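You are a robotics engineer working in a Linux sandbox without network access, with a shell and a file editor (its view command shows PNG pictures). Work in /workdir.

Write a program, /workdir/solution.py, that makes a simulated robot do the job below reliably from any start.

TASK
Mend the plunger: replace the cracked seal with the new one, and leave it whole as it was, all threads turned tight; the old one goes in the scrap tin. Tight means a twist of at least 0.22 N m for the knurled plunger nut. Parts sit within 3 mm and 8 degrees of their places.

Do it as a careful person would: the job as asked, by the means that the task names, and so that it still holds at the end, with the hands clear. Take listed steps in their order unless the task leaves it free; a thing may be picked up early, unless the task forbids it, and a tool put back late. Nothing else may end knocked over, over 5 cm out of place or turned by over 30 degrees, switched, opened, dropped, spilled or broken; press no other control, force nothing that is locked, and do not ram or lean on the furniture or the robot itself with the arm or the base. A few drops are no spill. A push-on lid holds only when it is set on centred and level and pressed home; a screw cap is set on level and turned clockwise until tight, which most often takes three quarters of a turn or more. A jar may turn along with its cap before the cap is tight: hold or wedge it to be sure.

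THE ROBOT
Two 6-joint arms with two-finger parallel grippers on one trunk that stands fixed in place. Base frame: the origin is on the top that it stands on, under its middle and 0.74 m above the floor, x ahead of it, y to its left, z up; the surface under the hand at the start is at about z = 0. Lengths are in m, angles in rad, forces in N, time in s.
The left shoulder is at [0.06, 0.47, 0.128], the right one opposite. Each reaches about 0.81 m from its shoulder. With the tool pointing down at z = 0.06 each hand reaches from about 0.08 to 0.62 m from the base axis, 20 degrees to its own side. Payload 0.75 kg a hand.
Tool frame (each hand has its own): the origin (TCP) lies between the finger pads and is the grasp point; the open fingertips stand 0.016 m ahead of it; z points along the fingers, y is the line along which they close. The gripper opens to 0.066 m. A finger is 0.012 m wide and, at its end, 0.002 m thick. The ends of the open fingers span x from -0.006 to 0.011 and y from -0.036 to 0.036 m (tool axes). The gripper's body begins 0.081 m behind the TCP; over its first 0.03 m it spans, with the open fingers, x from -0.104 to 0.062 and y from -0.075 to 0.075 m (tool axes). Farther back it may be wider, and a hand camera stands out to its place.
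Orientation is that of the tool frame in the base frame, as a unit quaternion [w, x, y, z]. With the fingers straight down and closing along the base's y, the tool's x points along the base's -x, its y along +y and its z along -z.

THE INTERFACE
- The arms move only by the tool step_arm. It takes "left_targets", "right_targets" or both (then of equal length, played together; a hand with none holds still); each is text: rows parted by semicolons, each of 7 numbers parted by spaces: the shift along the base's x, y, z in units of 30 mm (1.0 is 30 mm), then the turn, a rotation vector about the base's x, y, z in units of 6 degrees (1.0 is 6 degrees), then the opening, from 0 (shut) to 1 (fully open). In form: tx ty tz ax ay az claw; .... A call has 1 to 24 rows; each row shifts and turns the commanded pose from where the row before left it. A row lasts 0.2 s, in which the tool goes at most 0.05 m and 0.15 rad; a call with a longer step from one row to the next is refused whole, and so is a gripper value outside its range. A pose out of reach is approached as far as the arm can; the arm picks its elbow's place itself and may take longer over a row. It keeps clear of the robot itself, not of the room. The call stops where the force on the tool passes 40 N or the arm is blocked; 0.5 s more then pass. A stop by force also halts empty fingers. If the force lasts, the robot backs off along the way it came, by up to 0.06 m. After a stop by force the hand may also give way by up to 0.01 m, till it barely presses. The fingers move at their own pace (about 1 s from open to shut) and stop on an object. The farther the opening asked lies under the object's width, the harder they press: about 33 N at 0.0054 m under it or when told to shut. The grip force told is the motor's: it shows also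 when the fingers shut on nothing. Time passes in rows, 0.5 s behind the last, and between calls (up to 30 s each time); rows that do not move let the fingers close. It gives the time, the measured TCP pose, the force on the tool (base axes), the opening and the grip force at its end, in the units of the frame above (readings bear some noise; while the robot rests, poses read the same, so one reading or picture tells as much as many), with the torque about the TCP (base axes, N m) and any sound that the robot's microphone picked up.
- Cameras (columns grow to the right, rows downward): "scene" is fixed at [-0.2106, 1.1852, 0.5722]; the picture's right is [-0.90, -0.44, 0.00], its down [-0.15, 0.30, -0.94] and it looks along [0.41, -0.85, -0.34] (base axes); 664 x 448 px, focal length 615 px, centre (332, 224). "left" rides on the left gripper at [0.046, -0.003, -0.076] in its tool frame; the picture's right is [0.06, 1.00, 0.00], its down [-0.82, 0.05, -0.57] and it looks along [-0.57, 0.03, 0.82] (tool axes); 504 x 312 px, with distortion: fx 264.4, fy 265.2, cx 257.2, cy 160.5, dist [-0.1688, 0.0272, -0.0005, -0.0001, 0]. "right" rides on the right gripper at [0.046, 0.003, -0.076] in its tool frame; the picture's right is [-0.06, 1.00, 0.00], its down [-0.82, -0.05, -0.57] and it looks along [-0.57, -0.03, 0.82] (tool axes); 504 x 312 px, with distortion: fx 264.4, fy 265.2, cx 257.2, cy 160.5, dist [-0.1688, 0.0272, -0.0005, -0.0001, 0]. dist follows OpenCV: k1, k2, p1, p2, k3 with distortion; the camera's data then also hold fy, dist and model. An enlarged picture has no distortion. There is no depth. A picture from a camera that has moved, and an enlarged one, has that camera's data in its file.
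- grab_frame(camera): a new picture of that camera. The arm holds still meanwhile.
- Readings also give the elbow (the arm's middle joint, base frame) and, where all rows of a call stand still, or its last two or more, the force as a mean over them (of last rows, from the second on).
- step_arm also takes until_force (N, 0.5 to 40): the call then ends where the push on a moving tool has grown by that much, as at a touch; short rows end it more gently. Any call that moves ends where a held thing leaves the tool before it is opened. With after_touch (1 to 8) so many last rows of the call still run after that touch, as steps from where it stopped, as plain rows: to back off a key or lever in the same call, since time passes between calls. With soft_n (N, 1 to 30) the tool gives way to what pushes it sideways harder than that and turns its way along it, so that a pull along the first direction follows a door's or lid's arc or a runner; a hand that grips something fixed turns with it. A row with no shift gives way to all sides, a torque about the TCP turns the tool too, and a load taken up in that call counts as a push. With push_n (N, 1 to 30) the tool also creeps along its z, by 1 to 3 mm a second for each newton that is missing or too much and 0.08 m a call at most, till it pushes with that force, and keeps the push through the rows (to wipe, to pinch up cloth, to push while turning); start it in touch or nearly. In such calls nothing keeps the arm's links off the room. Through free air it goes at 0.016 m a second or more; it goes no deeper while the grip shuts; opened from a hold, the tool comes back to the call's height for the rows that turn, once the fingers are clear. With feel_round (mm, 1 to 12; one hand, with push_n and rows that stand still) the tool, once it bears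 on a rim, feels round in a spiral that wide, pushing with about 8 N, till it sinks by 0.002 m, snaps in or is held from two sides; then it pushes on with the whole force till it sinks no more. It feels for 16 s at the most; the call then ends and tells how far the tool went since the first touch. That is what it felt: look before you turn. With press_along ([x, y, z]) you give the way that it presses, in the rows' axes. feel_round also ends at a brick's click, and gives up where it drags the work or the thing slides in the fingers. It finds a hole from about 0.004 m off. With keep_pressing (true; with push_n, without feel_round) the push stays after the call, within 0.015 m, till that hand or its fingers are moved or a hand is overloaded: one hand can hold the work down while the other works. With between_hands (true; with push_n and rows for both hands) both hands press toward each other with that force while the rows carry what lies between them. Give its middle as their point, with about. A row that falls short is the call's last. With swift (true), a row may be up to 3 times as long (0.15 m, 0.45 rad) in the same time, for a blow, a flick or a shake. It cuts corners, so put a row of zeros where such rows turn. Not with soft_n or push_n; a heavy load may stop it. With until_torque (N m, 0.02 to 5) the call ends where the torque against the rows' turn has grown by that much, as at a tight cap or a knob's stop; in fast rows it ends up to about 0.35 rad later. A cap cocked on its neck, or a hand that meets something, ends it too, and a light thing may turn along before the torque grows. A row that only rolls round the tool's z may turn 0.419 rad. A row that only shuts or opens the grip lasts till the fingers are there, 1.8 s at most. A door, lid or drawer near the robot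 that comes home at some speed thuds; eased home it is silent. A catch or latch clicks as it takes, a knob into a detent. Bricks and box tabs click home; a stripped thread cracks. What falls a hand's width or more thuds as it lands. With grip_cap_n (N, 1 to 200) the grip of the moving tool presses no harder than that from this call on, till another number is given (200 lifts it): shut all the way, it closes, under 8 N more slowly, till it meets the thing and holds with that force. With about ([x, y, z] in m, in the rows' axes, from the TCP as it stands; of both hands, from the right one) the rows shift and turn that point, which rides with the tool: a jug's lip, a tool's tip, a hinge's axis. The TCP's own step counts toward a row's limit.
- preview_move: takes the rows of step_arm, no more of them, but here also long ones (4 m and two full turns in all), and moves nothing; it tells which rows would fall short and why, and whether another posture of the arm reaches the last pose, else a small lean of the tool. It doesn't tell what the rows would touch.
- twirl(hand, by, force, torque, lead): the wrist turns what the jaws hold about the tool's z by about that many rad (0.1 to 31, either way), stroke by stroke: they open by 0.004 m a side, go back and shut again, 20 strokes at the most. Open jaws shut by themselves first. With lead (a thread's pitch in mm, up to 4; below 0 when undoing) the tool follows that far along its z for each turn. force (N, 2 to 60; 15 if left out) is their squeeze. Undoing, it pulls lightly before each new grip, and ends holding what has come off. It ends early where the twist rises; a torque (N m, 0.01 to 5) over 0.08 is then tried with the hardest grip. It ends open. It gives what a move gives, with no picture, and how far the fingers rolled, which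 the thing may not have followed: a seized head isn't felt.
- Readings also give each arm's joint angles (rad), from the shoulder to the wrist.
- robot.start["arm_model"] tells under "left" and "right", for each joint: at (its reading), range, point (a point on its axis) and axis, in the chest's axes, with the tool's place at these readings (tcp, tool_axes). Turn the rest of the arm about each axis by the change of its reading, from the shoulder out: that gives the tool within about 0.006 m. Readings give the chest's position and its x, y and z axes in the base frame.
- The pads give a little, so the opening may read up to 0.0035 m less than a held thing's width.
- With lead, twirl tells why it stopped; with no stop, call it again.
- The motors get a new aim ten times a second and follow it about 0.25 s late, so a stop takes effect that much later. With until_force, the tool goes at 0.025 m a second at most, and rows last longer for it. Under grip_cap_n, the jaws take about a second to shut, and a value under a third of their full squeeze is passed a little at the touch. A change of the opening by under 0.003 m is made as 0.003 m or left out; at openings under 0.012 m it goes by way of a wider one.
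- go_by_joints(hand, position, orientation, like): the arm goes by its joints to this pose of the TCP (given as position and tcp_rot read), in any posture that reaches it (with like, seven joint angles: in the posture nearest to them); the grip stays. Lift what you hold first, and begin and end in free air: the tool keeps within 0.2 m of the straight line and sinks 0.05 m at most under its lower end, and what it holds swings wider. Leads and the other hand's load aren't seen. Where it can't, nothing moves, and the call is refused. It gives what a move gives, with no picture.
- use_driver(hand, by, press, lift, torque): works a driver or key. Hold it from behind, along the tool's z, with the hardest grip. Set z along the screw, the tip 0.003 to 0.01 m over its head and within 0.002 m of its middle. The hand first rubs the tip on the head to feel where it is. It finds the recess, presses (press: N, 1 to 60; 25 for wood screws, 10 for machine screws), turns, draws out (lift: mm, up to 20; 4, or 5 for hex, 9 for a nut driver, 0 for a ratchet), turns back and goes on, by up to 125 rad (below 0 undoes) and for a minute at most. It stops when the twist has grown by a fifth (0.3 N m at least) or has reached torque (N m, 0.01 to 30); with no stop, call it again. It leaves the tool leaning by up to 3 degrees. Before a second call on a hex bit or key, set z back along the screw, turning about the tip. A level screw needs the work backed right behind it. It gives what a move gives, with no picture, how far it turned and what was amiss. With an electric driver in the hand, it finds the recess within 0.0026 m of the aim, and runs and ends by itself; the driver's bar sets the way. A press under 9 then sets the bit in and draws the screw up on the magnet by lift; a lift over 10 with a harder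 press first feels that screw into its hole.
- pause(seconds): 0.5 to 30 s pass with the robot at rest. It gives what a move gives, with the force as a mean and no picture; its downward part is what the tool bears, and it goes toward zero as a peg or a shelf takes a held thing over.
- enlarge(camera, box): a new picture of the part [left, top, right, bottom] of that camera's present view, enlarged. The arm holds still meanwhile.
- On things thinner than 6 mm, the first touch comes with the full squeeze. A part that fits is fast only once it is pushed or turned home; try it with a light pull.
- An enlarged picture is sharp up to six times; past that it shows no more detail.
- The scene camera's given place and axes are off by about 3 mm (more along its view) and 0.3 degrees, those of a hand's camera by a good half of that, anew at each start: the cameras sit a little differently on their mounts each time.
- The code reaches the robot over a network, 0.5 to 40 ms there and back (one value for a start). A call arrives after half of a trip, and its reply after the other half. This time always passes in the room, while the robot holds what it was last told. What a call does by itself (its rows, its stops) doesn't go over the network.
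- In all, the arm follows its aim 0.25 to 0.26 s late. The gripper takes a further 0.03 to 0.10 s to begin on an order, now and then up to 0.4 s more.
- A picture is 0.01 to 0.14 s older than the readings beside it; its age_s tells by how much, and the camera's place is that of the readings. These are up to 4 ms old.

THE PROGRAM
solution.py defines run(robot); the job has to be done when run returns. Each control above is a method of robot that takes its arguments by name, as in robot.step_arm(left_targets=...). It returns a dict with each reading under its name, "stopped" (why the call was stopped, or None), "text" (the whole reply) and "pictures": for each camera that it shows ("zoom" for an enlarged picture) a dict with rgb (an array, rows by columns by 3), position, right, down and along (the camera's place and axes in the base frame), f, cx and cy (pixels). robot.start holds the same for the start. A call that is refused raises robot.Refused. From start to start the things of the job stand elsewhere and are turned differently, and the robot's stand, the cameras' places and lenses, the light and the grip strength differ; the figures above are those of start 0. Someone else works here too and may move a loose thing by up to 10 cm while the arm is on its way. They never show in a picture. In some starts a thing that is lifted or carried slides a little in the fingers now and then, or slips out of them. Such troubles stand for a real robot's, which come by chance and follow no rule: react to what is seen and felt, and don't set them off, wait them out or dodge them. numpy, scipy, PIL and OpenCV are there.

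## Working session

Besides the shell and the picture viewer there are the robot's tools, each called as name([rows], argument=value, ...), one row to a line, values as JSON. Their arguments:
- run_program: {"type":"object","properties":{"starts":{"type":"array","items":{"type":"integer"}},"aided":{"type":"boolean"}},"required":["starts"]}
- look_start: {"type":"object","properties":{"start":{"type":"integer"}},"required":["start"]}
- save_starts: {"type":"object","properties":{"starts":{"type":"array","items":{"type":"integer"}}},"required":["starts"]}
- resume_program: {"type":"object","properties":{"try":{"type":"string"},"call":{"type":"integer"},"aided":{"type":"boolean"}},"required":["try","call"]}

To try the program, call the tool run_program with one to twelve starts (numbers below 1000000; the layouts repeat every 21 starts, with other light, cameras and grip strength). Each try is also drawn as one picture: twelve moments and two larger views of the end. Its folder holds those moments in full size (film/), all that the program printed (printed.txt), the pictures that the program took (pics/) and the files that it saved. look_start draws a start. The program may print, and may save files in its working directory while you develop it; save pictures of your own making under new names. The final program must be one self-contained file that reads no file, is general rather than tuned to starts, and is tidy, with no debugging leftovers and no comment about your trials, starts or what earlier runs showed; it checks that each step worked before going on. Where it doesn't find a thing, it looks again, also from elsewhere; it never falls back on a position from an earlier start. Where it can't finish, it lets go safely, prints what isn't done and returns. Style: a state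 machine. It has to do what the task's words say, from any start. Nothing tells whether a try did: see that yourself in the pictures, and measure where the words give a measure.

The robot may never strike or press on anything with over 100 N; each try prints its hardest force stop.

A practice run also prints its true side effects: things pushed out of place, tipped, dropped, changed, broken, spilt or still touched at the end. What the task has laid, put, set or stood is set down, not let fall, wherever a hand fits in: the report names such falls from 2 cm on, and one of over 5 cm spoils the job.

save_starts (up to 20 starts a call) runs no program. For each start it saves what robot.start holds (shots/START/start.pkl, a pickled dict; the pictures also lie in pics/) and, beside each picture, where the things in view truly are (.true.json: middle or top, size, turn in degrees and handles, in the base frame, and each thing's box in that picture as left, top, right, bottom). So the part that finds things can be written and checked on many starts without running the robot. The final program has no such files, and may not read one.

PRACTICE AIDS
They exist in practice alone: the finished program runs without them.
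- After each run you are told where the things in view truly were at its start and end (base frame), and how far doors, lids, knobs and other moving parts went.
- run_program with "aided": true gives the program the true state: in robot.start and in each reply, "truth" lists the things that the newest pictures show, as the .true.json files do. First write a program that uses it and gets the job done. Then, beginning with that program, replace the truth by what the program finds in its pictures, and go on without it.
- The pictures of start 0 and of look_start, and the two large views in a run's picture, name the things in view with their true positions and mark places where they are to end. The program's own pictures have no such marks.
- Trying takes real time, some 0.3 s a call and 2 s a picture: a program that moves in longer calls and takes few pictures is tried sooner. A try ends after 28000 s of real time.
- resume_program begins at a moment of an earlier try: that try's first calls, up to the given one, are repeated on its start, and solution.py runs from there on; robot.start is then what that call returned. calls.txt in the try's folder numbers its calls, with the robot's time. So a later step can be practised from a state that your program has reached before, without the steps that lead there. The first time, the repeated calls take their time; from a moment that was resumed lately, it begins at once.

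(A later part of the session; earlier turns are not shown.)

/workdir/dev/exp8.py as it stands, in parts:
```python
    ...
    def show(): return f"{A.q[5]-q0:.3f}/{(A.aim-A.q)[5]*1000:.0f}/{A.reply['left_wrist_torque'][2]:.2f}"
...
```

```bash
cd /workdir && ls runs/038_start527282 runs/038_start527282/film | head -40; ls runs/038_start527282/pics | wc -l; grep -n pause runs/038_start527282/calls.txt runs/038_start625713/calls.txt runs/038_start403899/calls.txt; cat /tmp/sheet.py; cat dev/h.py | head -80; cat build.sh
```

```text
runs/038_start527282:
calls.txt
film
film.png
pics
printed.txt
solution.py

runs/038_start527282/film:
00_0s.png
01_29s.png
02_53s.png
03_85s.png
04_108s.png
05_135s.png
06_172s.png
07_214s.png
08_268s.png
09_350s.png
10_434s.png
11_509s.png
154
runs/038_start527282/calls.txt:198:198 250.0 s pause
runs/038_start625713/calls.txt:282:282 339.0 s pause
runs/038_start403899/calls.txt:447:447 501.8 s pause
import sys,cv2,glob,numpy as np
d=sys.argv[1]; lo,hi=int(sys.argv[2]),int(sys.argv[3]); cols=int(sys.argv[4]) if len(sys.argv)>4 else 4
ps=sorted(p for p in glob.glob(f'/workdir/runs/{d}/pics/*.png') if lo<=int(p.split('/')[-1][:3])<=hi)
w=1600//cols; T=[]
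for p in ps:
    im=cv2.resize(cv2.imread(p),(w,int(w*.62)),interpolation=cv2.INTER_AREA); cv2.putText(im,p.split('/')[-1][:-4],(4,16),0,0.5,(0,255,255),1); T.append(im)
while len(T)%cols: T.append(T[0]*0)
cv2.imwrite(sys.argv[5] if len(sys.argv)>5 else '/tmp/show.png',np.vstack([np.hstack(T[i:i+cols]) for i in range(0,len(T),cols)]))


# ================================================================ DEV HARNESS
import pickle, os, time, sys
STATES='survey choose search undo_nut lift_off put_aside fetch thread_on tighten put_in_tin recover finish give_up'.split()
np.set_printoptions(precision=1, suppress=True, linewidth=200)
LOG=[]; OUT=[]; DEV=dict(calls=0,truth=[],t=0,state='',pic=None,cap=1100,job=None); CALLS=[]
class Cap(BaseException): pass
def say(*a):
    OUT.append(f"[{DEV['calls']} {DEV['t']:.0f}s] "+' '.join(str(x) for x in a))
class Spy:
    def __init__(s,robot): s.r=robot; s.start=robot.start; s.Refused=robot.Refused
    def __getattr__(s,n):
        def call(**k):
            if DEV['t']>DEV['cap']: raise Cap()
            DEV['calls']+=1
            r=getattr(s.r,n)(**k)
            if r.get('pictures'): DEV['pic']=list(r['pictures'].values())[0]; DEV['truth']=r.get('truth') or []
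            DEV['t']=r.get('time_s',DEV['t'])
            ex=[l for l in r['text'].split('\n') if 'ound' in l or 'stopped' in l]
            if ex and n!='enlarge' and n!='grab_frame': say('  !!',ex)
            j=DEV['job']
            if j and n=='step_arm':
                h=j.hand.name; CALLS.append(f"[{DEV['calls']} {DEV['t']:.0f}s] {sys._getframe(3).f_code.co_name} {h[0]} rows {k[h+'_targets'].count(';')+1 if h+'_targets' in k else 0} {np.array(r[h+'_position'])*1000} q{np.round(r[h+'_joint angles'],2).tolist()} F{np.array(r[h+'_contact_force'])} gap {r[h+'_finger_gap']*1000:.1f} trim{j.hand.trim*1000}")
            return r
        return call
def tr(*names):
    return ' '.join(f"{t['name'][-6:]}{[round(c*1000) for c in t['centre']]}"+(f"t{t['tilt']}/{t.get('yaw')}" if t['tilt'] else '') for t in DEV['truth'] if 'centre' in t and any(n in t['name'] for n in names) and 'size' in t)
def hook(cls,name,after):
    f=getattr(cls,name)
    def g(self,*a,**k):
        r=f(self,*a,**k); after(self,r,*a,**k); return r
    g.__name__=name; setattr(cls,name,g)
_look=Hand.look
def look_(self,close=CLOSE):
    n=len(LOG); LOG.append(dict(tag=f"{DEV['state']} {DEV['calls']+1}",fits=[]))
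    try: return _look(self,close)
    finally:
        p=dict(DEV['pic']); p['jpg']=cv2.imencode('.png',np.asarray(p.pop('rgb')))[1]
        LOG[n].update(pic=p,pose=self.pose,place=self.place(),gap=self.gap,mount=self.mount,truth=DEV['truth'],hand=self.name,hold=self.hold,load=self.load and self.load.name,stand=self.stand,q=self.q)
Hand.look=look_
_best=best_fit
def best_fit(view,shape,poses,*a,**k):
    f=_best(view,shape,poses,*a,**k); DEV['fit']=f
    if LOG and hasattr(f,'marks'): LOG[-1]['fits'].append(dict(px=f.marks[0].astype(np.float32),found=f.found,pose=f.pose,start=poses[0],support=f.support,who=sys._getframe(1).f_code.co_name))
    return f
def note_fit(f,who):
    DEV['fit']=f
    if LOG and f is not None and hasattr(f,'marks'): LOG[-1]['fits'].append(dict(px=f.marks[0].astype(np.float32),found=f.found,pose=f.pose,start=f.prior,support=getattr(f,'merit',f.support),who=who))
_fs=fit_shape
def fit_shape(*a):
    f=_fs(*a)
    if sys._getframe(2).f_code.co_name=='candidates' or sys._getframe(1).f_code.co_name=='candidates': note_fit(f,'')
    return f
_acc=Job.accept
def acc_(j,v,p,f,least):
    r=_acc(j,v,p,f,least); note_fit(f,f'acc{least}'); DEV['m']=f.merit if f else 0; return r
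Job.accept=acc_
def fs(): return f"s{DEV['fit'].support:.2f}/{DEV['fit'].count}" if DEV.get('fit') else 's-'
def ax(j): return j.stand()[:3,3]
def tl(T): return f"t{np.degrees(np.arccos(np.clip(T[2,2],-1,1))):.0f}/{np.degrees(np.arctan2(T[1,2],T[0,2])):.0f}"
def tool(T): return f"{T[:3,3]*1000} yaw {np.degrees(np.arctan2(-T[0,1],T[1,1])):.0f} lean {np.degrees(tilt_of(T[:3,:3]@FLIP,np.arctan2(-T[0,1],T[1,1]))):.0f}"
hook(Hand,'inspect',lambda h,r,v: say('   hold',h.hold_seen,h.hold[:3,3]*1000,f'p{h.pitch()/DEG:.1f}',fs(),'gap',h.gap))
hook(Job,'sight',lambda j,r,v: say('   sight',r,fs(),j.hand.stand[:2,3]*1000,'rise',round(j.hand.rise*1000,1),j.hand.offsets[3:]/DEG,*(['foot',(j.foot()-ax(j))*1000] if j.hand.load else []),tr('stand',j.part.name.split()[-1] if j.hand.load else 'zzz')))
hook(Job,'on_rod',lambda j,r,v,p: say('   on_rod',p.name,r,(p.pose[:3,3]-ax(j))*1000,fs()))
def loc_(j,r,v,p):
    LOG[-1].update(part=p.name,result=r,part_pose=p.pose); say('   locate',p.name,r,p.spot()*1000,tl(p.pose),f"m{DEV['m']:.2f}",tr(p.name.split()[-1]))
hook(Job,'locate',loc_)
_loc=Job.locate
def loc2(j,v,p): LOG[-1].update(prior=p.pose); return _loc(j,v,p)
Job.locate=loc2
def cand_(j,r,v,p):
    LOG[-1].update(part=p.name,cands=r,others=[(o.name,o.pose) for o in j.loose() if o is not p and not o.lost],stack=[(o.name,o.height) for o in j.stack]); say('   candidates',p.name,[f"{T*1000}" for T in r],tr(p.name.split()[-1]))
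hook(Job,'candidates',cand_)
def id_(j,r,v,p,s):
    LOG[-1].update(part=p.name,result=r,part_pose=p.pose,spot=s); say('   identify',p.name,r,s*1000,*([p.spot()*1000,tl(p.pose)] if r else []),f"m{DEV['m']:.2f}")
hook(Job,'identify',id_)
hook(Job,'plan_grip',lambda j,r,p,h: r[1] is not None and abs(r[1][2,2])>0.999 and r[0] is h or say('   plan_grip',r[0].name,None if r[1] is None else tool(r[1])))
hook(Job,'find_stand',lambda j,r: say('   find_stand',j.hand.name,j.hand.stand[:2,3]*1000,fs(),j.hand.offsets[3:]/DEG,round(j.hand.rise*1000,1),tr('stand')))
hook(Job,'find_tin',lambda j,r: say('   find_tin',j.tin[:2,3]*1000,tr('tin')))
#!/bin/bash
cd /workdir/dev
if [ "$1" = final ]; then cat geo.py vis.py find.py arm.py hand.py job.py > ../solution.py
else cat geo.py vis.py find.py arm.py hand.py job.py h.py $1 > ../solution.py; fi
python3 -c "import runpy; runpy.run_path('/workdir/solution.py')" && wc -l ../solution.py
```

```bash
cd /workdir && sed -n 186,204p runs/038_start527282/calls.txt; ls runs/038_start527282/pics | grep png | tr '\n' ' '; echo; sed -n 262,290p runs/038_start625713/calls.txt; ls runs/038_start625713/pics | grep png | tr '\n' ' '; echo;  sed -n 430,470p runs/038_start403899/calls.txt | tr '\n' ';'; ls runs/038_start403899/pics | grep png | tr '\n' ' '
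```

```text
186 236.5 s step_arm
187 237.4 s step_arm
188 239.0 s step_arm
189 239.7 s step_arm
190 239.7 s enlarge
191 240.8 s step_arm
192 244.0 s step_arm
193 244.0 s enlarge
194 246.1 s step_arm
195 246.8 s step_arm
196 247.5 s step_arm
197 248.5 s step_arm
198 250.0 s pause
199 251.3 s step_arm
200 252.6 s step_arm
201 253.6 s step_arm
202 256.5 s step_arm
203 258.2 s go_by_joints
204 259.5 s step_arm
000_left.png 000_right.png 000_scene.png 003_left.png 006_left.png 008_left.png 009_zoom.png 012_zoom.png 015_zoom.png 017_zoom.png 020_zoom.png 030_zoom.png 045_zoom.png 055_zoom.png 063_zoom.png 072_zoom.png 080_zoom.png 092_zoom.png 104_zoom.png 109_zoom.png 115_zoom.png 119_zoom.png 129_zoom.png 136_zoom.png 140_zoom.png 148_zoom.png 154_zoom.png 158_zoom.png 164_zoom.png 170_zoom.png 174_zoom.png 182_zoom.png 188_zoom.png 192_zoom.png 197_zoom.png 199_zoom.png 206_zoom.png 214_zoom.png 221_zoom.png 224_zoom.png 238_zoom.png 240_zoom.png 243_zoom.png 249_zoom.png 251_zoom.png 255_zoom.png 264_zoom.png 270_zoom.png 273_zoom.png 278_zoom.png 280_zoom.png 286_zoom.png 292_zoom.png 296_zoom.png 300_zoom.png 302_zoom.png 308_zoom.png 315_zoom.png 318_zoom.png 323_zoom.png 325_zoom.png 335_zoom.png 338_zoom.png 340_zoom.png 347_zoom.png 351_zoom.png 362_zoom.png 371_zoom.png 381_zoom.png 392_zoom.png 426_zoom.png 470_zoom.png 474_right.png 476_zoom.png 482_zoom.png 484_right.png 490_zoom.png 
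262 321.4 s step_arm
263 322.2 s step_arm
264 322.9 s step_arm
265 322.9 s enlarge
266 323.6 s step_arm
267 324.5 s step_arm
268 325.2 s step_arm
269 325.9 s step_arm
270 325.9 s enlarge
271 327.9 s step_arm
272 327.9 s enlarge
273 328.9 s step_arm
274 329.7 s step_arm
275 330.5 s step_arm
276 331.4 s step_arm
277 334.2 s step_arm
278 335.4 s step_arm
279 335.4 s enlarge
280 336.1 s step_arm
281 337.5 s step_arm
282 339.0 s pause
283 340.3 s step_arm
284 341.4 s step_arm
285 343.2 s step_arm
286 345.5 s step_arm
287 346.9 s go_by_joints
288 350.6 s step_arm
289 350.6 s enlarge
290 351.4 s step_arm
000_left.png 000_right.png 000_scene.png 003_left.png 006_left.png 008_left.png 009_zoom.png 012_zoom.png 015_zoom.png 017_zoom.png 020_zoom.png 031_zoom.png 045_zoom.png 053_zoom.png 067_zoom.png 074_zoom.png 084_zoom.png 092_zoom.png 097_zoom.png 103_zoom.png 107_zoom.png 118_zoom.png 124_zoom.png 128_zoom.png 134_zoom.png 141_zoom.png 144_zoom.png 154_zoom.png 160_zoom.png 164_zoom.png 174_zoom.png 180_zoom.png 183_zoom.png 187_zoom.png 189_zoom.png 199_zoom.png 207_zoom.png 210_zoom.png 215_zoom.png 218_zoom.png 222_zoom.png 229_zoom.png 233_zoom.png 238_zoom.png 240_zoom.png 243_zoom.png 250_zoom.png 253_zoom.png 257_zoom.png 259_zoom.png 265_zoom.png 272_zoom.png 275_zoom.png 281_zoom.png 283_zoom.png 292_zoom.png 301_zoom.png 306_zoom.png 308_zoom.png 315_zoom.png 326_zoom.png 328_zoom.png 331_zoom.png 343_zoom.png 354_zoom.png 368_zoom.png 380_zoom.png 390_zoom.png 430_zoom.png 466_zoom.png 469_right.png 471_zoom.png 477_zoom.png 479_right.png 485_zoom.png 
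430 478.9 s step_arm;431 479.9 s step_arm;432 481.2 s step_arm;433 481.9 s step_arm;434 481.9 s enlarge;435 485.9 s step_arm;436 490.0 s step_arm;437 490.1 s grab_frame;438 492.9 s step_arm;439 492.9 s enlarge;440 495.0 s step_arm;441 496.1 s step_arm;442 496.8 s step_arm;443 497.6 s step_arm;444 498.3 s step_arm;445 499.0 s step_arm;446 500.3 s step_arm;447 501.8 s pause;448 503.1 s step_arm;449 504.7 s step_arm;450 505.8 s step_arm;451 508.7 s step_arm;452 510.4 s go_by_joints;453 513.9 s step_arm;454 513.9 s enlarge;455 516.5 s step_arm;456 516.5 s enlarge;457 518.9 s step_arm;458 520.5 s step_arm;459 521.6 s step_arm;460 521.7 s enlarge;461 523.7 s step_arm;462 523.8 s grab_frame;463 525.2 s step_arm;464 526.0 s step_arm;465 526.9 s step_arm;466 528.0 s step_arm;467 528.9 s step_arm;468 528.9 s enlarge;469 534.7 s step_arm;000_left.png 000_right.png 000_scene.png 003_left.png 006_left.png 008_left.png 009_zoom.png 012_zoom.png 015_zoom.png 017_left.png 019_zoom.png 023_zoom.png 032_zoom.png 038_zoom.png 048_zoom.png 058_zoom.png 071_zoom.png 081_zoom.png 095_zoom.png 100_zoom.png 105_zoom.png 112_zoom.png 115_zoom.png 126_zoom.png 132_zoom.png 136_zoom.png 142_zoom.png 148_zoom.png 152_zoom.png 164_zoom.png 170_zoom.png 174_zoom.png 183_zoom.png 189_zoom.png 193_zoom.png 197_zoom.png 199_zoom.png 209_zoom.png 213_zoom.png 221_zoom.png 223_zoom.png 230_zoom.png 232_zoom.png 238_zoom.png 240_zoom.png 246_zoom.png 252_zoom.png 256_zoom.png 261_zoom.png 263_zoom.png 273_zoom.png 279_zoom.png 285_zoom.png 289_zoom.png 293_zoom.png 295_zoom.png 304_zoom.png 313_zoom.png 319_zoom.png 322_zoom.png 329_zoom.png 331_zoom.png 335_zoom.png 337_zoom.png 350_zoom.png 354_zoom.png 365_zoom.png 375_zoom.png 389_zoom.png 400_zoom.png 438_zoom.png 477_zoom.png 480_right.png 482_zoom.png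 498_zoom.png 500_zoom.png 504_zoom.png 507_right.png 513_zoom.png 
```

```bash
cd /workdir && cat > /tmp/near.py <<'EOF'
import sys,glob,cv2,numpy as np
d=sys.argv[1]; lo,hi=int(sys.argv[2]),int(sys.argv[3]); cols=int(sys.argv[4]) if len(sys.argv)>4 else 3
calls=[l.split() for l in open(f'/workdir/runs/{d}/calls.txt')]
pc=[int(c[0]) for c in calls if c[3] in('enlarge','grab_frame')]
ps=sorted(p for p in glob.glob(f'/workdir/runs/{d}/pics/*.png') if not p.split('/')[-1].startswith('000'))
print(len(pc),len(ps))
w=1500//cols;T=[]
for c,p in zip(pc,ps):
    if lo<=c<=hi:
        im=cv2.resize(cv2.imread(p),(w,int(w*.62)),interpolation=cv2.INTER_AREA); cv2.putText(im,f"call {c} "+p.split('/')[-1][:-4],(4,16),0,0.5,(0,255,255),1); T.append(im)
while len(T)%cols: T.append(T[0]*0)
cv2.imwrite(sys.argv[5] if len(sys.argv)>5 else '/tmp/show.png',np.vstack([np.hstack(T[i:i+cols]) for i in range(0,len(T),cols)]))
EOF
python3 /tmp/near.py 038_start527282 180 222 3 /tmp/a.png; python3 /tmp/near.py 038_start625713 255 305 3 /tmp/b.png; python3 /tmp/near.py 038_start403899 432 470 3 /tmp/c.png
```

```text
74 74
72 72
76 76
```

View /tmp/a.png

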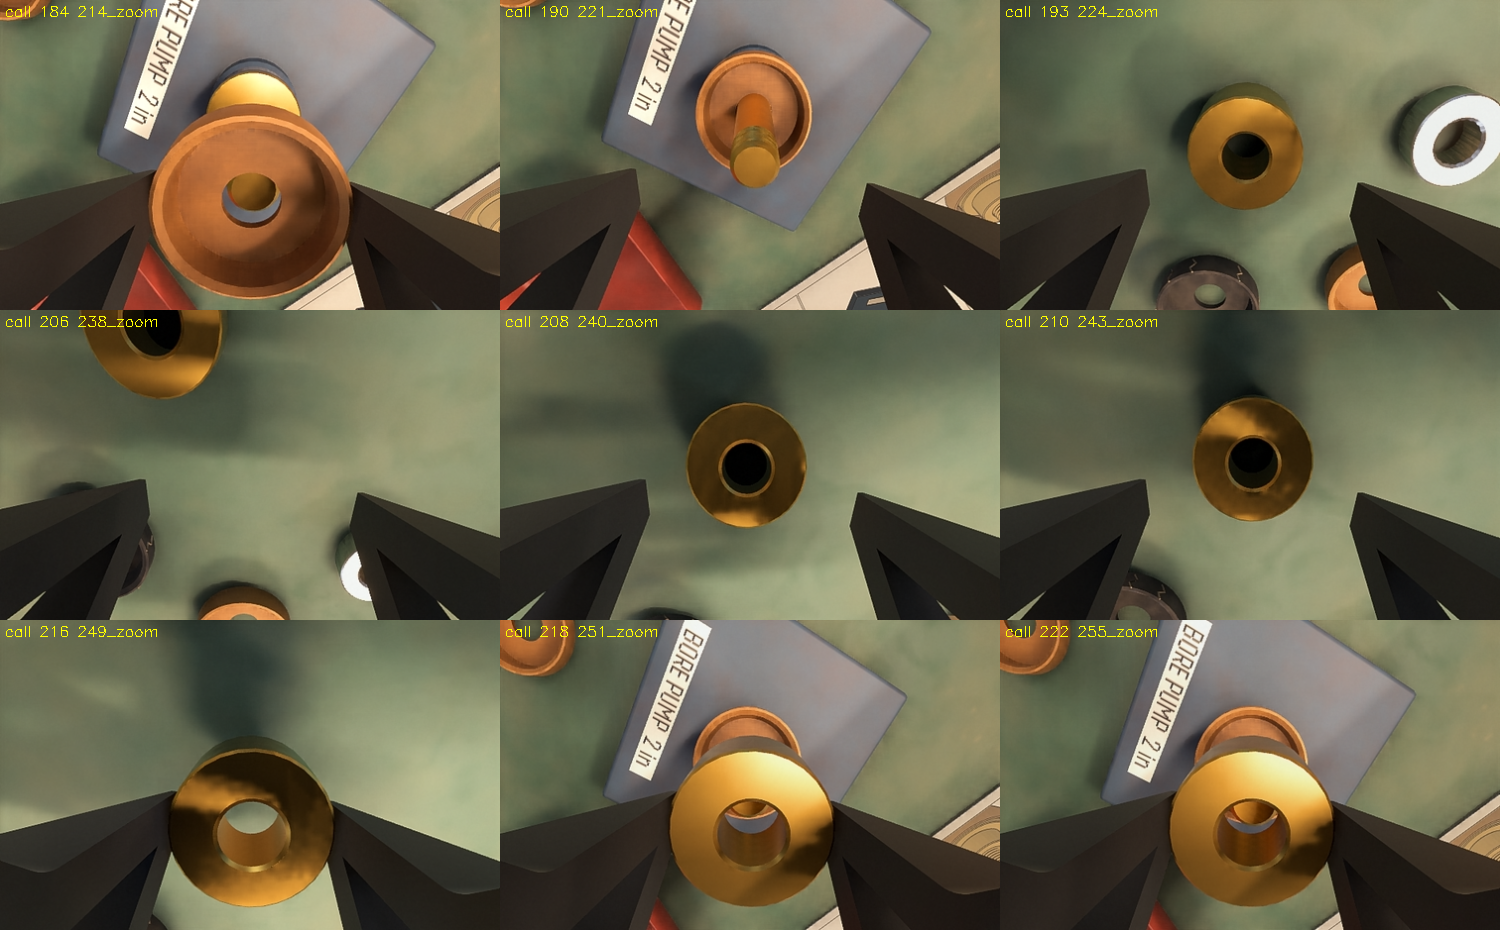

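View /tmp/b.png

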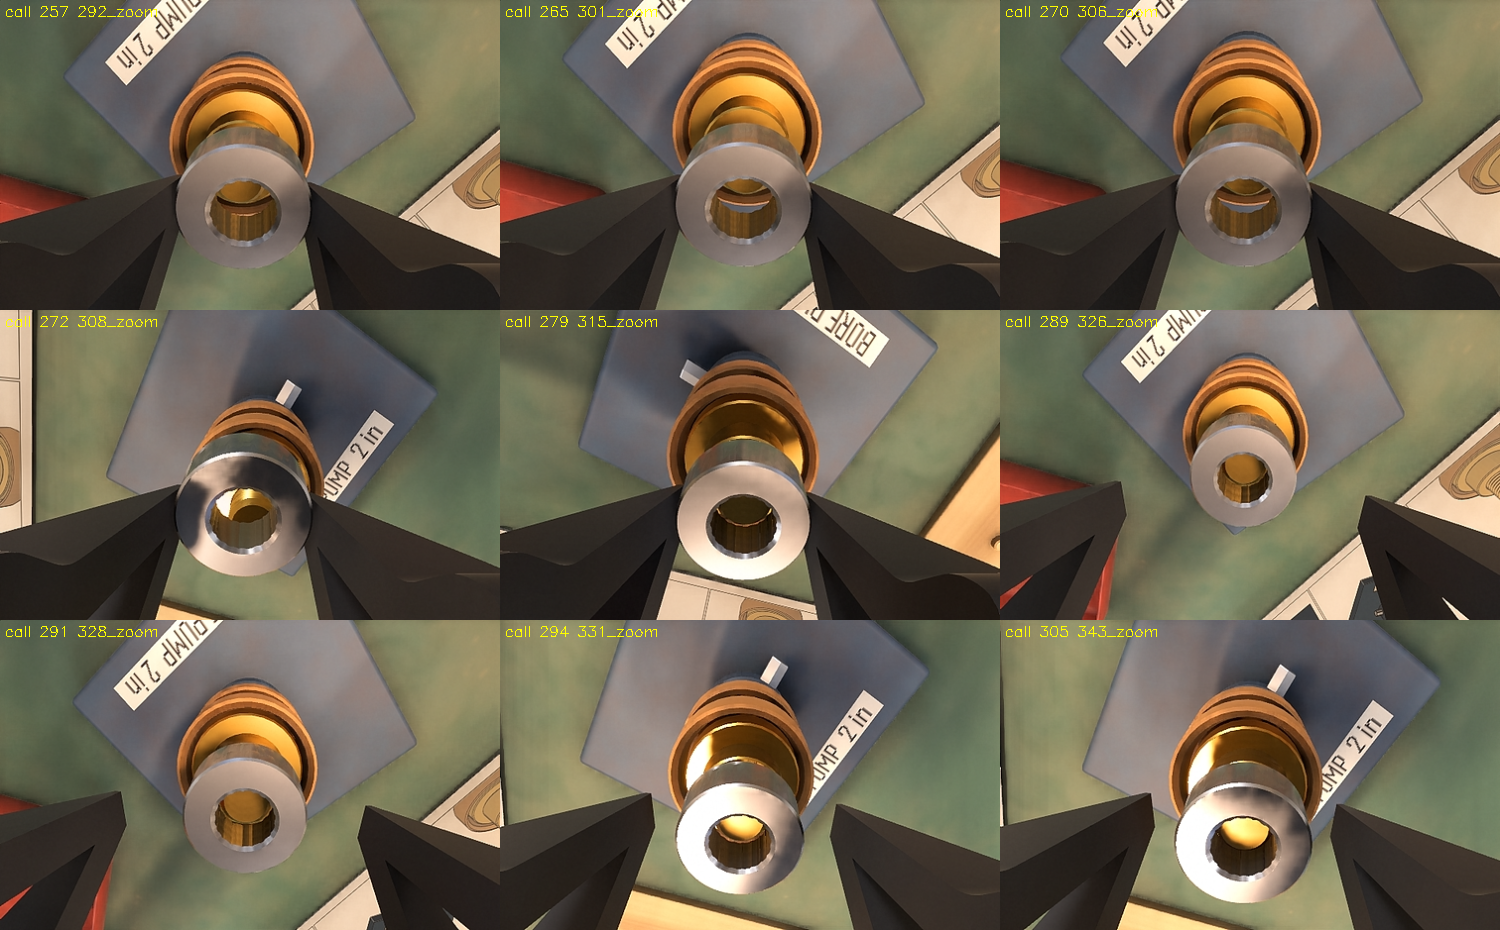

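View /tmp/c.png

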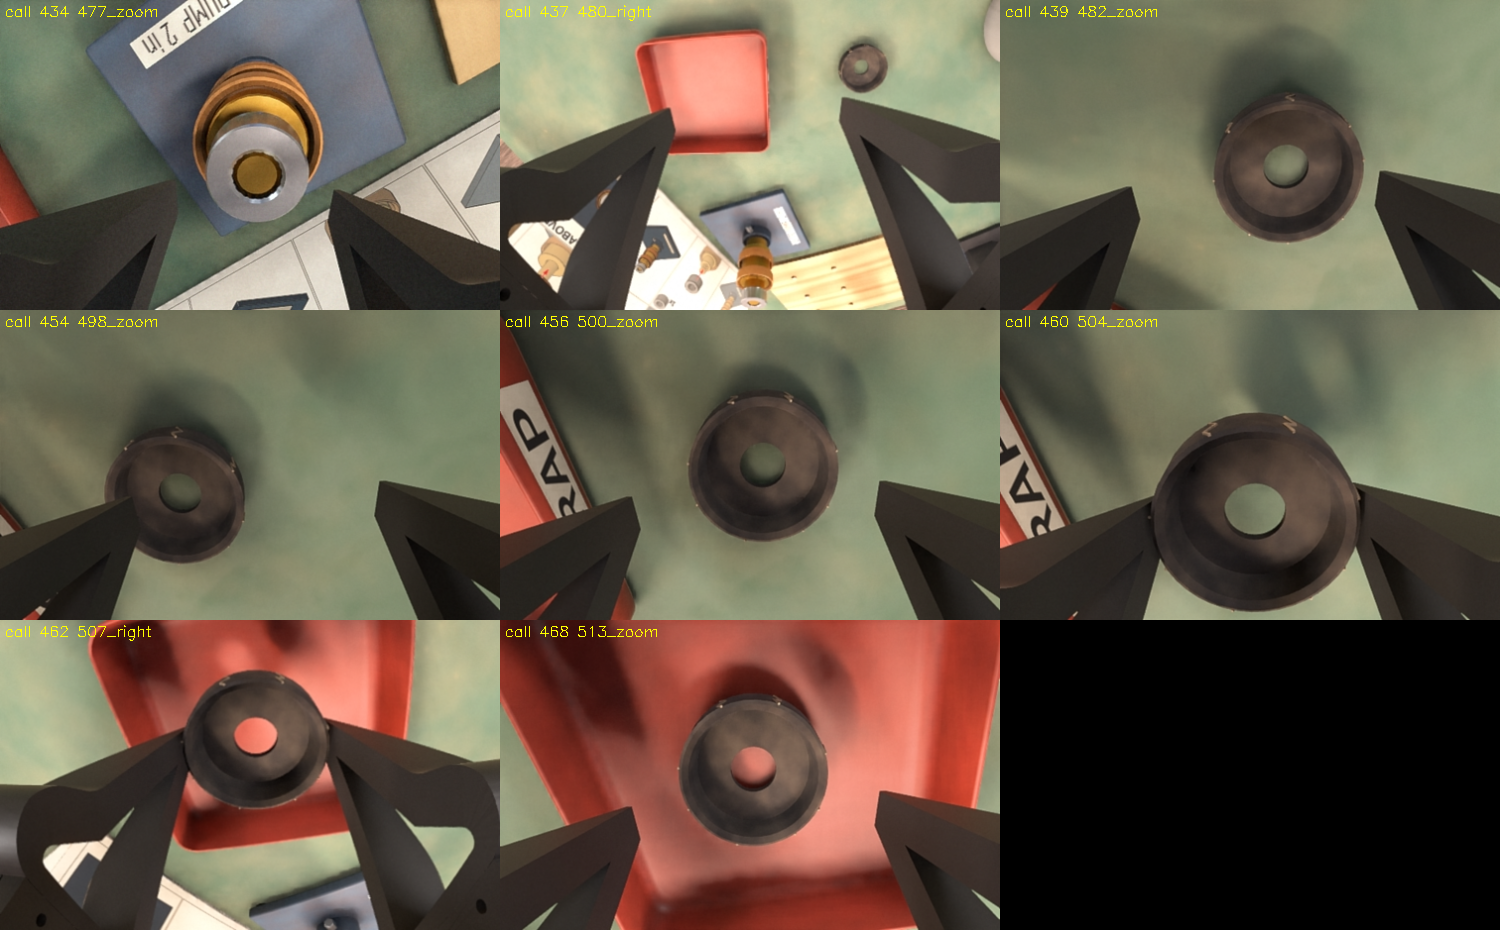

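```bash
cd /workdir && cat dev/resume.txt; sed -n 80,140p dev/h.py; ./build.sh
```

```text
fresh 812440
hook(Job,'find_tin',lambda j,r: say('   find_tin',j.tin[:2,3]*1000,tr('tin')))
hook(Job,'sight_tin',lambda j,r,*a: say('   sight_tin',r,fs(),DEV['fit'].doubt[:2]*1000,None if j.tin is None else j.tin[:2,3]*1000,tr('tin')))
_sd=Job.set_down
def sd_(j,rest):
    p=j.hand.load; say('   rest',p.shape.spot(rest)*1000,tl(rest),'tool',tool(j.hand.carrying(rest)),'room',round(j.room_at(p.shape.spot(rest),p)*1000)); _sd(j,rest)
Job.set_down=sd_
hook(Job,'slip_over',lambda j,r: say('   slip_over',r,(j.foot()-ax(j))*1000,j.hand.lead()*1000))
hook(Job,'start_nut',lambda j,r: say('   start_nut',r,(j.foot()-ax(j))*1000))
hook(Job,'pull_tight',lambda j,r: say('   pull_tight',r))
hook(Hand,'take',lambda h,r,p: say('   take',p.name,h.hold[:3,3]*1000,f'p{h.pitch()/DEG:.0f}',h.gap,h.reply[h.name+'_finger_force']))
_rel=Hand.release
def rel_(h):
    say('   release',h.load.name,h.load.shape.spot(h.place()@h.hold)*1000,tl(h.place()@h.hold),'lead',h.lead()*1000); _rel(h)
Hand.release=rel_
hook(Arm,'roll',lambda h,r,*a,**k: h.gap<.04 and say('   roll',round(h.q[5],2),'T',r[h.name+'_wrist_torque'][2],h.place()[:3,3]*1000))
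_settle=Arm.settle
def settle_(h,goal,*a,**k):
    m=h.miss(goal)[:3]*1000; c=DEV['calls']; _settle(h,goal,*a,**k); say('   settle',m,'->',h.miss(goal)[:3]*1000,DEV['calls']-c)
Arm.settle=settle_
def freeze(o,memo):
    if isinstance(o,Spy): return ('@robot',)
    if isinstance(o,Shape): return ('@shape',[k for k,v in globals().items() if v is o][0])
    if isinstance(o,(Job,Hand,Part,Table)):
        if id(o) in memo: return ('@ref',id(o))
        memo[id(o)]=1; return ('@obj',id(o),type(o).__name__,{k:freeze(v,memo) for k,v in o.__dict__.items() if k!='reply'})
    if isinstance(o,list): return [freeze(v,memo) for v in o]
    return o
def thaw(o,memo,robot):
    if isinstance(o,list): return [thaw(v,memo,robot) for v in o]
    if isinstance(o,tuple) and o and isinstance(o[0],str):
        if o[0]=='@robot': return robot
        if o[0]=='@shape': return globals()[o[1]]
        if o[0]=='@ref': return memo[o[1]]
        if o[0]=='@obj':
            x=memo[o[1]]=object.__new__(globals()[o[2]]); x.__dict__.update({k:thaw(v,memo,robot) for k,v in o[3].items()}); return x
    return o
CK={}
def state_wrap(name):
    f=getattr(Job,name)
    def g(self):
        DEV['state']=name
        if name!='choose':
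            CK[DEV['calls']]=pickle.dumps((name,freeze(self,{}))); say(name.upper(),self.part and self.part.name)
        try: return f(self)
        except Exception as e: say('SETBACK',repr(e)); raise
    g.__name__=name; setattr(Job,name,g)
for _n in STATES: state_wrap(_n)
def run(robot):
    spy=Spy(robot); t0=time.process_time()
    try:
        if 'scene' in robot.start.get('pictures',{}) and robot.start.get('time_s',0)==0:
            job=Job(spy); state=job.survey; pickle.dump(robot.start,open('start.pkl','wb'))
        elif open('/workdir/dev/resume.txt').read().startswith('fresh'):
            spy.start=pickle.load(open('/workdir/shots/'+open('/workdir/dev/resume.txt').read().split()[1]+'/start.pkl','rb')); pickle.dump(spy.start,open('start.pkl','wb'))
            job=Job(spy); job.stack.pop().lose(np.array([.33,.08,0])); state=job.survey
        else:
            d,c=open('/workdir/dev/resume.txt').read().split(); DEV['calls']=int(c)
            spy.start=pickle.load(open(f'/workdir/runs/{d}/start.pkl','rb')); pickle.dump(spy.start,open('start.pkl','wb'))
            name,fz=pickle.loads(pickle.load(open(f'/workdir/runs/{d}/ck.pkl','rb'))[int(c)]); job=thaw(fz,{},spy); state=getattr(job,name)
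        DEV['job']=job
        if 'experiment' in globals(): experiment(job,state)
1928 ../solution.py
```

run_program(starts=[527282,625713,403899], aided=true)

```text
start 527282: the program ran to its end; ended at 478 s after 420 calls; force stops 0; side effects: none; picture: runs/039_start527282/film.png
truly, at the start (base frame, m): plunger stand middle [0.383, 0.099, 0.065], turned -71.0 degrees; seal middle [0.406, 0.372, 0.017], turned 20.0 degrees; brass spacer middle [0.383, 0.099, 0.073], turned -71.0 degrees; seal middle [0.383, 0.099, 0.094], turned -71.0 degrees; brass follower middle [0.383, 0.099, 0.102], turned -71.0 degrees; knurled plunger nut middle [0.383, 0.099, 0.123], turned -71.0 degrees; cracked seal middle [0.383, 0.099, 0.064], turned -71.0 degrees; scrap tin top [0.4, -0.089, 0.004], turned -108.0 degrees; scrap tin middle [0.4, -0.089, 0.018], turned -108.0 degrees; plunger parts board middle [0.335, 0.397, 0.008], turned -90.0 degrees; plunger leaflet middle [0.613, 0.12, 0.133], turned -90.0 degrees
truly, at the end (base frame, m): plunger stand middle [0.383, 0.099, 0.065], turned -71.0 degrees; seal middle [0.383, 0.098, 0.064], turned 30.0 degrees; brass spacer middle [0.382, 0.098, 0.073], turned -92.0 degrees; seal middle [0.382, 0.099, 0.094], turned -89.0 degrees; brass follower middle [0.382, 0.099, 0.102], turned -67.0 degrees; knurled plunger nut middle [0.383, 0.099, 0.123], turned 145.0 degrees; cracked seal middle [0.401, -0.089, 0.012], turned -51.0 degrees; scrap tin top [0.4, -0.089, 0.004], turned -108.0 degrees; plunger parts board middle [0.335, 0.397, 0.008], turned -90.0 degrees; brown shorts middle [0.311, -0.482, 0.032], its own corners (two of the hem, then the upper outer ends) [[0.268, -0.443, 0.001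], [0.288, -0.55, 0.001], [0.316, -0.561, 0.023], [0.225, -0.45, 0.001]], the middle of its top edge [0.325, -0.562, 0.051], 21% lying open; scrap tin middle [0.4, -0.089, 0.018], turned -108.0 degrees
Done: the new seal is in, the nut is tight and the cracked seal lies in the tin.
cpu 30 looks 69

start 625713: the program ran to its end; ended at 517 s after 468 calls; force stops 0; side effects: none; picture: runs/039_start625713/film.png
truly, at the start (base frame, m): plunger stand middle [0.394, 0.06, 0.065], turned -102.0 degrees; seal middle [0.384, 0.421, 0.017], turned 71.0 degrees; brass spacer middle [0.394, 0.06, 0.073], turned -102.0 degrees; seal middle [0.394, 0.06, 0.094], turned -102.0 degrees; brass follower middle [0.394, 0.06, 0.102], turned -102.0 degrees; knurled plunger nut middle [0.394, 0.06, 0.123], turned -102.0 degrees; cracked seal middle [0.394, 0.06, 0.064], turned -102.0 degrees; scrap tin top [0.329, -0.133, 0.004], turned -69.0 degrees; scrap tin middle [0.329, -0.133, 0.018], turned -69.0 degrees; plunger parts board middle [0.328, 0.341, 0.008], turned -91.0 degrees; plunger leaflet middle [0.621, 0.075, 0.133], turned -90.0 degrees
truly, at the end (base frame, m): plunger stand middle [0.391, 0.06, 0.065], turned -105.0 degrees; seal middle [0.391, 0.06, 0.064], turned 85.0 degrees; brass spacer middle [0.391, 0.059, 0.073], turned -119.0 degrees; seal middle [0.391, 0.06, 0.094], turned -131.0 degrees; brass follower middle [0.391, 0.06, 0.102], turned -104.0 degrees; knurled plunger nut middle [0.391, 0.06, 0.123], turned -68.0 degrees; cracked seal middle [0.328, -0.135, 0.012], turned -75.0 degrees; scrap tin top [0.329, -0.133, 0.004], turned -69.0 degrees; plunger parts board middle [0.328, 0.341, 0.008], turned -91.0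 degrees; brown shorts middle [0.311, -0.532, 0.032], its own corners (two of the hem, then the upper outer ends) [[0.268, -0.493, 0.001], [0.288, -0.6, 0.001], [0.316, -0.611, 0.023], [0.225, -0.5, 0.001]], the middle of its top edge [0.324, -0.612, 0.051], 21% lying open; scrap tin middle [0.329, -0.133, 0.018], turned -69.0 degrees
Done: the new seal is in, the nut is tight and the cracked seal lies in the tin.
cpu 31 looks 74

start 403899: the program ran to its end; ended at 560 s after 485 calls; force stops 0; side effects: none; picture: runs/039_start403899/film.png
truly, at the start (base frame, m): plunger stand middle [0.428, 0.156, 0.065], turned -92.0 degrees; seal middle [0.386, 0.415, 0.017], turned -111.0 degrees; brass spacer middle [0.428, 0.156, 0.073], turned -92.0 degrees; seal middle [0.428, 0.156, 0.094], turned -92.0 degrees; brass follower middle [0.428, 0.156, 0.102], turned -92.0 degrees; knurled plunger nut middle [0.428, 0.156, 0.123], turned -92.0 degrees; cracked seal middle [0.428, 0.156, 0.064], turned -92.0 degrees; scrap tin top [0.361, -0.076, 0.004], turned -115.0 degrees; scrap tin middle [0.361, -0.076, 0.018], turned -115.0 degrees; plunger parts board middle [0.329, 0.399, 0.008], turned -93.0 degrees; plunger leaflet middle [0.613, 0.12, 0.133], turned -90.0 degrees
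truly, at the end (base frame, m): plunger stand middle [0.427, 0.157, 0.065], turned -93.0 degrees; seal middle [0.427, 0.156, 0.064], turned -82.0 degrees; brass spacer middle [0.427, 0.156, 0.073], turned -89.0 degrees; seal middle [0.427, 0.156, 0.094], turned -113.0 degrees; brass follower middle [0.427, 0.157, 0.102], turned -109.0 degrees; knurled plunger nut middle [0.427, 0.157, 0.123], turned 93.0 degrees; cracked seal middle [0.361, -0.076, 0.012], turned -65.0 degrees; scrap tin top [0.361, -0.076, 0.004], turned -115.0 degrees; plunger parts board middle [0.329, 0.399, 0.008], turned -93.0 degrees; brown shorts middle [0.311, -0.482, 0.032], its own corners (two of the hem, then the upper outer ends) [[0.268, -0.443, 0.001], [0.288, -0.55, 0.001], [0.316, -0.561, 0.023], [0.225, -0.45, 0.001]], the middle of its top edge [0.325, -0.562, 0.051], 21% lying open; scrap tin middle [0.361, -0.076, 0.018], turned -115.0 degrees
Setback in put_aside: stopped in row 1 (left hand): the held thing left the tool; the commanded pose is now the measured one
Done: the new seal is in, the nut is tight and the cracked seal lies in the tin.
cpu 38 looks 79
```

```bash
cd /workdir && cat > solution.py <<'EOF'
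def run(robot):
    s = robot.start
    for k in s:
        if k.startswith(("left", "right")) and "elbow" not in k and "rot" not in k or k in ("stopped",):
            print(k, s[k])
    for cam in ("left", "right"):
        r = robot.grab_frame(camera=cam)
        print(cam, [(t["name"], t.get("centre"), t.get("tilt")) for t in r.get("truth", []) if "size" in t and any(n in t["name"] for n in ("spacer", "cracked", "nut", "stand"))])
EOF
```

```text
(no output)
```

resume_program(try="038_start527282", call=193, aided=true)

```text
start 527282: the program ran to its end; ended at 244 s after 2 calls; force stops 0; side effects: none; picture: runs/040_start527282/film.png
truly, at the start (base frame, m): plunger stand middle [0.383, 0.099, 0.065], turned -71.0 degrees; seal middle [0.406, 0.372, 0.017], turned 20.0 degrees; brass spacer middle [0.383, 0.099, 0.073], turned -71.0 degrees; seal middle [0.383, 0.099, 0.094], turned -71.0 degrees; brass follower middle [0.383, 0.099, 0.102], turned -71.0 degrees; knurled plunger nut middle [0.383, 0.099, 0.123], turned -71.0 degrees; cracked seal middle [0.383, 0.099, 0.064], turned -71.0 degrees; scrap tin top [0.4, -0.089, 0.004], turned -108.0 degrees; scrap tin middle [0.4, -0.089, 0.018], turned -108.0 degrees; plunger parts board middle [0.335, 0.397, 0.008], turned -90.0 degrees; plunger leaflet middle [0.613, 0.12, 0.133], turned -90.0 degrees
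truly, at the end (base frame, m): plunger stand middle [0.383, 0.099, 0.065], turned -71.0 degrees; seal middle [0.383, 0.098, 0.064], turned 47.0 degrees; brass spacer middle [0.126, 0.032, 0.013], turned -101.0 degrees; seal middle [0.253, 0.054, 0.008], turned -87.0 degrees; brass follower middle [0.217, 0.187, 0.013], turned -83.0 degrees; knurled plunger nut middle [0.205, 0.114, 0.008], turned 3.0 degrees; cracked seal middle [0.205, -0.016, 0.008], turned -95.0 degrees; scrap tin middle [0.4, -0.089, 0.018], turned -108.0 degrees; brown shorts middle [0.311, -0.482, 0.032], its own corners (two of the hem, then the upper outer ends) [[0.268, -0.443, 0.001], [0.288, -0.55, 0.001], [0.316, -0.561, 0.023], [0.225, -0.45, 0.001]], the middle of its top edge [0.325, -0.562, 0.051], 21% lying open; plunger parts board middle [0.335, 0.397, 0.008], turned -90.0 degrees
stopped None
left_position [0.1565, 0.0521, 0.0755]
left_contact_force [4.1, -16.1, -1.7]
left_wrist_torque [0.32, -0.01, -0.07]
left_finger_gap 0.0559
left_finger_force 0.0
left_joint angles [1.342, 0.323, 0.0, 1.653, 0.005, 1.159, 0.52]
right_position [0.1996, -0.3199, 0.2573]
right_contact_force [0.3, 0.4, 1.4]
right_wrist_torque [0.01, -0.01, -0.02]
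right_finger_gap 0.0661
right_finger_force 0.0
right_joint angles [0.822, -0.497, 0.0, 1.944, 0.0, 1.703, 0.824]
left [('plunger stand', [0.383, 0.099, 0.065], 0), ('brass spacer', [0.132, 0.036, 0.013], 0), ('knurled plunger nut', [0.205, 0.114, 0.008], 0), ('cracked seal', [0.205, -0.016, 0.008], 0)]
right [('plunger stand', [0.383, 0.099, 0.065], 0), ('brass spacer', [0.126, 0.032, 0.013], 0), ('knurled plunger nut', [0.205, 0.114, 0.008], 0), ('cracked seal', [0.205, -0.016, 0.008], 0)]
```

resume_program(try="038_start527282", call=196, aided=true)

```text
start 527282: the program ran to its end; ended at 248 s after 2 calls; force stops 0; side effects: plunger spacer is still touched; picture: runs/041_start527282/film.png
truly, at the start (base frame, m): plunger stand middle [0.383, 0.099, 0.065], turned -71.0 degrees; seal middle [0.406, 0.372, 0.017], turned 20.0 degrees; brass spacer middle [0.383, 0.099, 0.073], turned -71.0 degrees; seal middle [0.383, 0.099, 0.094], turned -71.0 degrees; brass follower middle [0.383, 0.099, 0.102], turned -71.0 degrees; knurled plunger nut middle [0.383, 0.099, 0.123], turned -71.0 degrees; cracked seal middle [0.383, 0.099, 0.064], turned -71.0 degrees; scrap tin top [0.4, -0.089, 0.004], turned -108.0 degrees; scrap tin middle [0.4, -0.089, 0.018], turned -108.0 degrees; plunger parts board middle [0.335, 0.397, 0.008], turned -90.0 degrees; plunger leaflet middle [0.613, 0.12, 0.133], turned -90.0 degrees
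truly, at the end (base frame, m): plunger stand middle [0.383, 0.099, 0.065], turned -71.0 degrees; seal middle [0.383, 0.098, 0.064], turned 47.0 degrees; brass spacer middle [0.117, 0.022, 0.013], turned -102.0 degrees; seal middle [0.253, 0.054, 0.008], turned -87.0 degrees; brass follower middle [0.217, 0.187, 0.013], turned -83.0 degrees; knurled plunger nut middle [0.205, 0.114, 0.008], turned 3.0 degrees; cracked seal middle [0.205, -0.016, 0.008], turned -95.0 degrees; scrap tin middle [0.4, -0.089, 0.018], turned -108.0 degrees; brown shorts middle [0.311, -0.482, 0.032], its own corners (two of the hem, then the upper outer ends) [[0.268, -0.443, 0.001], [0.288, -0.55, 0.001], [0.316, -0.561, 0.023], [0.225, -0.45, 0.001]], the middle of its top edge [0.325, -0.562, 0.051], 21% lying open; plunger parts board middle [0.335, 0.397, 0.008], turned -90.0 degrees
stopped None
left_position [0.1556, 0.0468, 0.0416]
left_contact_force [2.0, 6.9, 37.1]
left_wrist_torque [-0.08, 1.13, -0.38]
left_finger_gap 0.0547
left_finger_force 0.1
left_joint angles [1.347, 0.37, 0.0, 1.705, 0.0, 1.03, 0.515]
right_position [0.1995, -0.3199, 0.2574]
right_contact_force [0.1, -0.3, -0.4]
right_wrist_torque [-0.02, -0.02, 0.0]
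right_finger_gap 0.0661
right_finger_force 0.1
right_joint angles [0.822, -0.497, 0.0, 1.944, 0.0, 1.703, 0.824]
left joints allow a turn about the tool's z of [3.491, -2.443]
left [('plunger stand', [0.383, 0.099, 0.065], 0), ('brass spacer', [0.117, 0.022, 0.013], 0), ('knurled plunger nut', [0.205, 0.114, 0.008], 0), ('cracked seal', [0.205, -0.016, 0.008], 0)]
right [('plunger stand', [0.383, 0.099, 0.065], 0), ('brass spacer', [0.117, 0.022, 0.013], 0), ('knurled plunger nut', [0.205, 0.114, 0.008], 0), ('cracked seal', [0.205, -0.016, 0.008], 0)]
```

resume_program(try="038_start625713", call=276, aided=true)

```text
start 625713: the program ran to its end; ended at 331 s after 2 calls; force stops 0; side effects: plunger nut is still touched; picture: runs/042_start625713/film.png
truly, at the start (base frame, m): plunger stand middle [0.394, 0.06, 0.065], turned -102.0 degrees; seal middle [0.384, 0.421, 0.017], turned 71.0 degrees; brass spacer middle [0.394, 0.06, 0.073], turned -102.0 degrees; seal middle [0.394, 0.06, 0.094], turned -102.0 degrees; brass follower middle [0.394, 0.06, 0.102], turned -102.0 degrees; knurled plunger nut middle [0.394, 0.06, 0.123], turned -102.0 degrees; cracked seal middle [0.394, 0.06, 0.064], turned -102.0 degrees; scrap tin top [0.329, -0.133, 0.004], turned -69.0 degrees; scrap tin middle [0.329, -0.133, 0.018], turned -69.0 degrees; plunger parts board middle [0.328, 0.341, 0.008], turned -91.0 degrees; plunger leaflet middle [0.621, 0.075, 0.133], turned -90.0 degrees
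truly, at the end (base frame, m): plunger stand middle [0.394, 0.06, 0.065], turned -102.0 degrees; seal middle [0.394, 0.06, 0.064], turned 87.0 degrees; brass spacer middle [0.394, 0.061, 0.073], turned -117.0 degrees; seal middle [0.394, 0.06, 0.094], turned -117.0 degrees; brass follower middle [0.394, 0.06, 0.103], turned -102.0 degrees; knurled plunger nut middle [0.394, 0.06, 0.135], turned -57.0 degrees; cracked seal middle [0.206, -0.018, 0.008], turned -124.0 degrees; plunger leaflet middle [0.621, 0.075, 0.133], turned -90.0 degrees; scrap tin middle [0.329, -0.133, 0.018], turned -69.0 degrees; plunger parts board middle [0.328, 0.341, 0.008], turned -91.0 degrees; brown shorts middle [0.311, -0.532, 0.032], its own corners (two of the hem, then the upper outer ends) [[0.268, -0.493, 0.001], [0.288, -0.6, 0.001], [0.316, -0.611, 0.023], [0.225, -0.5, 0.001]], the middle of its top edge [0.324, -0.612, 0.051], 21% lying open
stopped None
left_position [0.3928, 0.0626, 0.1462]
left_contact_force [19.0, -23.1, 9.2]
left_wrist_torque [0.36, 0.32, 0.03]
left_finger_gap 0.0324
left_finger_force 33.5
left_joint angles [0.894, 0.703, 0.0, 0.775, -0.019, 1.724, 2.793]
right_position [0.2001, -0.3203, 0.2575]
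right_contact_force [-0.3, 0.2, 0.4]
right_wrist_torque [-0.02, -0.01, 0.0]
right_finger_gap 0.066
right_finger_force 0.0
right_joint angles [0.817, -0.497, 0.0, 1.944, 0.002, 1.703, 0.815]
left joints allow a turn about the tool's z of [5.76, -0.175]
left [('plunger stand', [0.394, 0.06, 0.065], 0), ('brass spacer', [0.394, 0.061, 0.073], 0), ('knurled plunger nut', [0.394, 0.06, 0.135], 0), ('cracked seal', [0.206, -0.018, 0.008], 0)]
right [('plunger stand', [0.394, 0.06, 0.065], 0), ('brass spacer', [0.394, 0.061, 0.073], 0), ('knurled plunger nut', [0.394, 0.06, 0.135], 0), ('cracked seal', [0.206, -0.018, 0.008], 0)]
```

resume_program(try="038_start625713", call=277, aided=true)

```text
start 625713: the program ran to its end; ended at 334 s after 2 calls; force stops 1, the hardest at 40 N; side effects: plunger nut is still touched; picture: runs/043_start625713/film.png
truly, at the start (base frame, m): plunger stand middle [0.394, 0.06, 0.065], turned -102.0 degrees; seal middle [0.384, 0.421, 0.017], turned 71.0 degrees; brass spacer middle [0.394, 0.06, 0.073], turned -102.0 degrees; seal middle [0.394, 0.06, 0.094], turned -102.0 degrees; brass follower middle [0.394, 0.06, 0.102], turned -102.0 degrees; knurled plunger nut middle [0.394, 0.06, 0.123], turned -102.0 degrees; cracked seal middle [0.394, 0.06, 0.064], turned -102.0 degrees; scrap tin top [0.329, -0.133, 0.004], turned -69.0 degrees; scrap tin middle [0.329, -0.133, 0.018], turned -69.0 degrees; plunger parts board middle [0.328, 0.341, 0.008], turned -91.0 degrees; plunger leaflet middle [0.621, 0.075, 0.133], turned -90.0 degrees
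truly, at the end (base frame, m): plunger stand middle [0.394, 0.06, 0.065], turned -102.0 degrees; seal middle [0.394, 0.06, 0.064], turned 87.0 degrees; brass spacer middle [0.394, 0.061, 0.073], turned -118.0 degrees; seal middle [0.394, 0.06, 0.094], turned -117.0 degrees; brass follower middle [0.394, 0.06, 0.103], turned -102.0 degrees; knurled plunger nut middle [0.394, 0.06, 0.134], turned -149.0 degrees; cracked seal middle [0.206, -0.018, 0.008], turned -124.0 degrees; plunger leaflet middle [0.621, 0.075, 0.133], turned -90.0 degrees; scrap tin middle [0.329, -0.133, 0.018], turned -69.0 degrees; plunger parts board middle [0.328, 0.341, 0.008], turned -91.0 degrees; brown shorts middle [0.311, -0.532, 0.032], its own corners (two of the hem, then the upper outer ends) [[0.268, -0.493, 0.001], [0.288, -0.6, 0.001], [0.316, -0.611, 0.023], [0.225, -0.5, 0.001]], the middle of its top edge [0.324, -0.612, 0.051], 21% lying open
stopped stopped in row 6 (left hand): the force on the tool passed its limit at 40 N (the readings are from after the stop); the commanded pose is now the measured one
left_position [0.3969, 0.0604, 0.1456]
left_contact_force [-0.9, 1.8, 0.9]
left_wrist_torque [-0.49, -0.17, -0.07]
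left_finger_gap 0.0324
left_finger_force 33.5
left_joint angles [0.888, 0.696, 0.0, 0.789, -0.017, 1.689, 1.206]
right_position [0.2001, -0.3202, 0.2575]
right_contact_force [-0.3, 0.2, 0.4]
right_wrist_torque [-0.02, -0.01, 0.0]
right_finger_gap 0.066
right_finger_force 0.0
right_joint angles [0.817, -0.497, 0.0, 1.944, 0.002, 1.703, 0.815]
left joints allow a turn about the tool's z of [4.189, -1.745]
left [('plunger stand', [0.394, 0.06, 0.065], 0), ('brass spacer', [0.394, 0.061, 0.073], 0), ('knurled plunger nut', [0.394, 0.06, 0.134], 0), ('cracked seal', [0.206, -0.018, 0.008], 0)]
right [('plunger stand', [0.394, 0.06, 0.065], 0), ('brass spacer', [0.394, 0.061, 0.073], 0), ('knurled plunger nut', [0.394, 0.06, 0.134], 0), ('cracked seal', [0.206, -0.018, 0.008], 0)]
```

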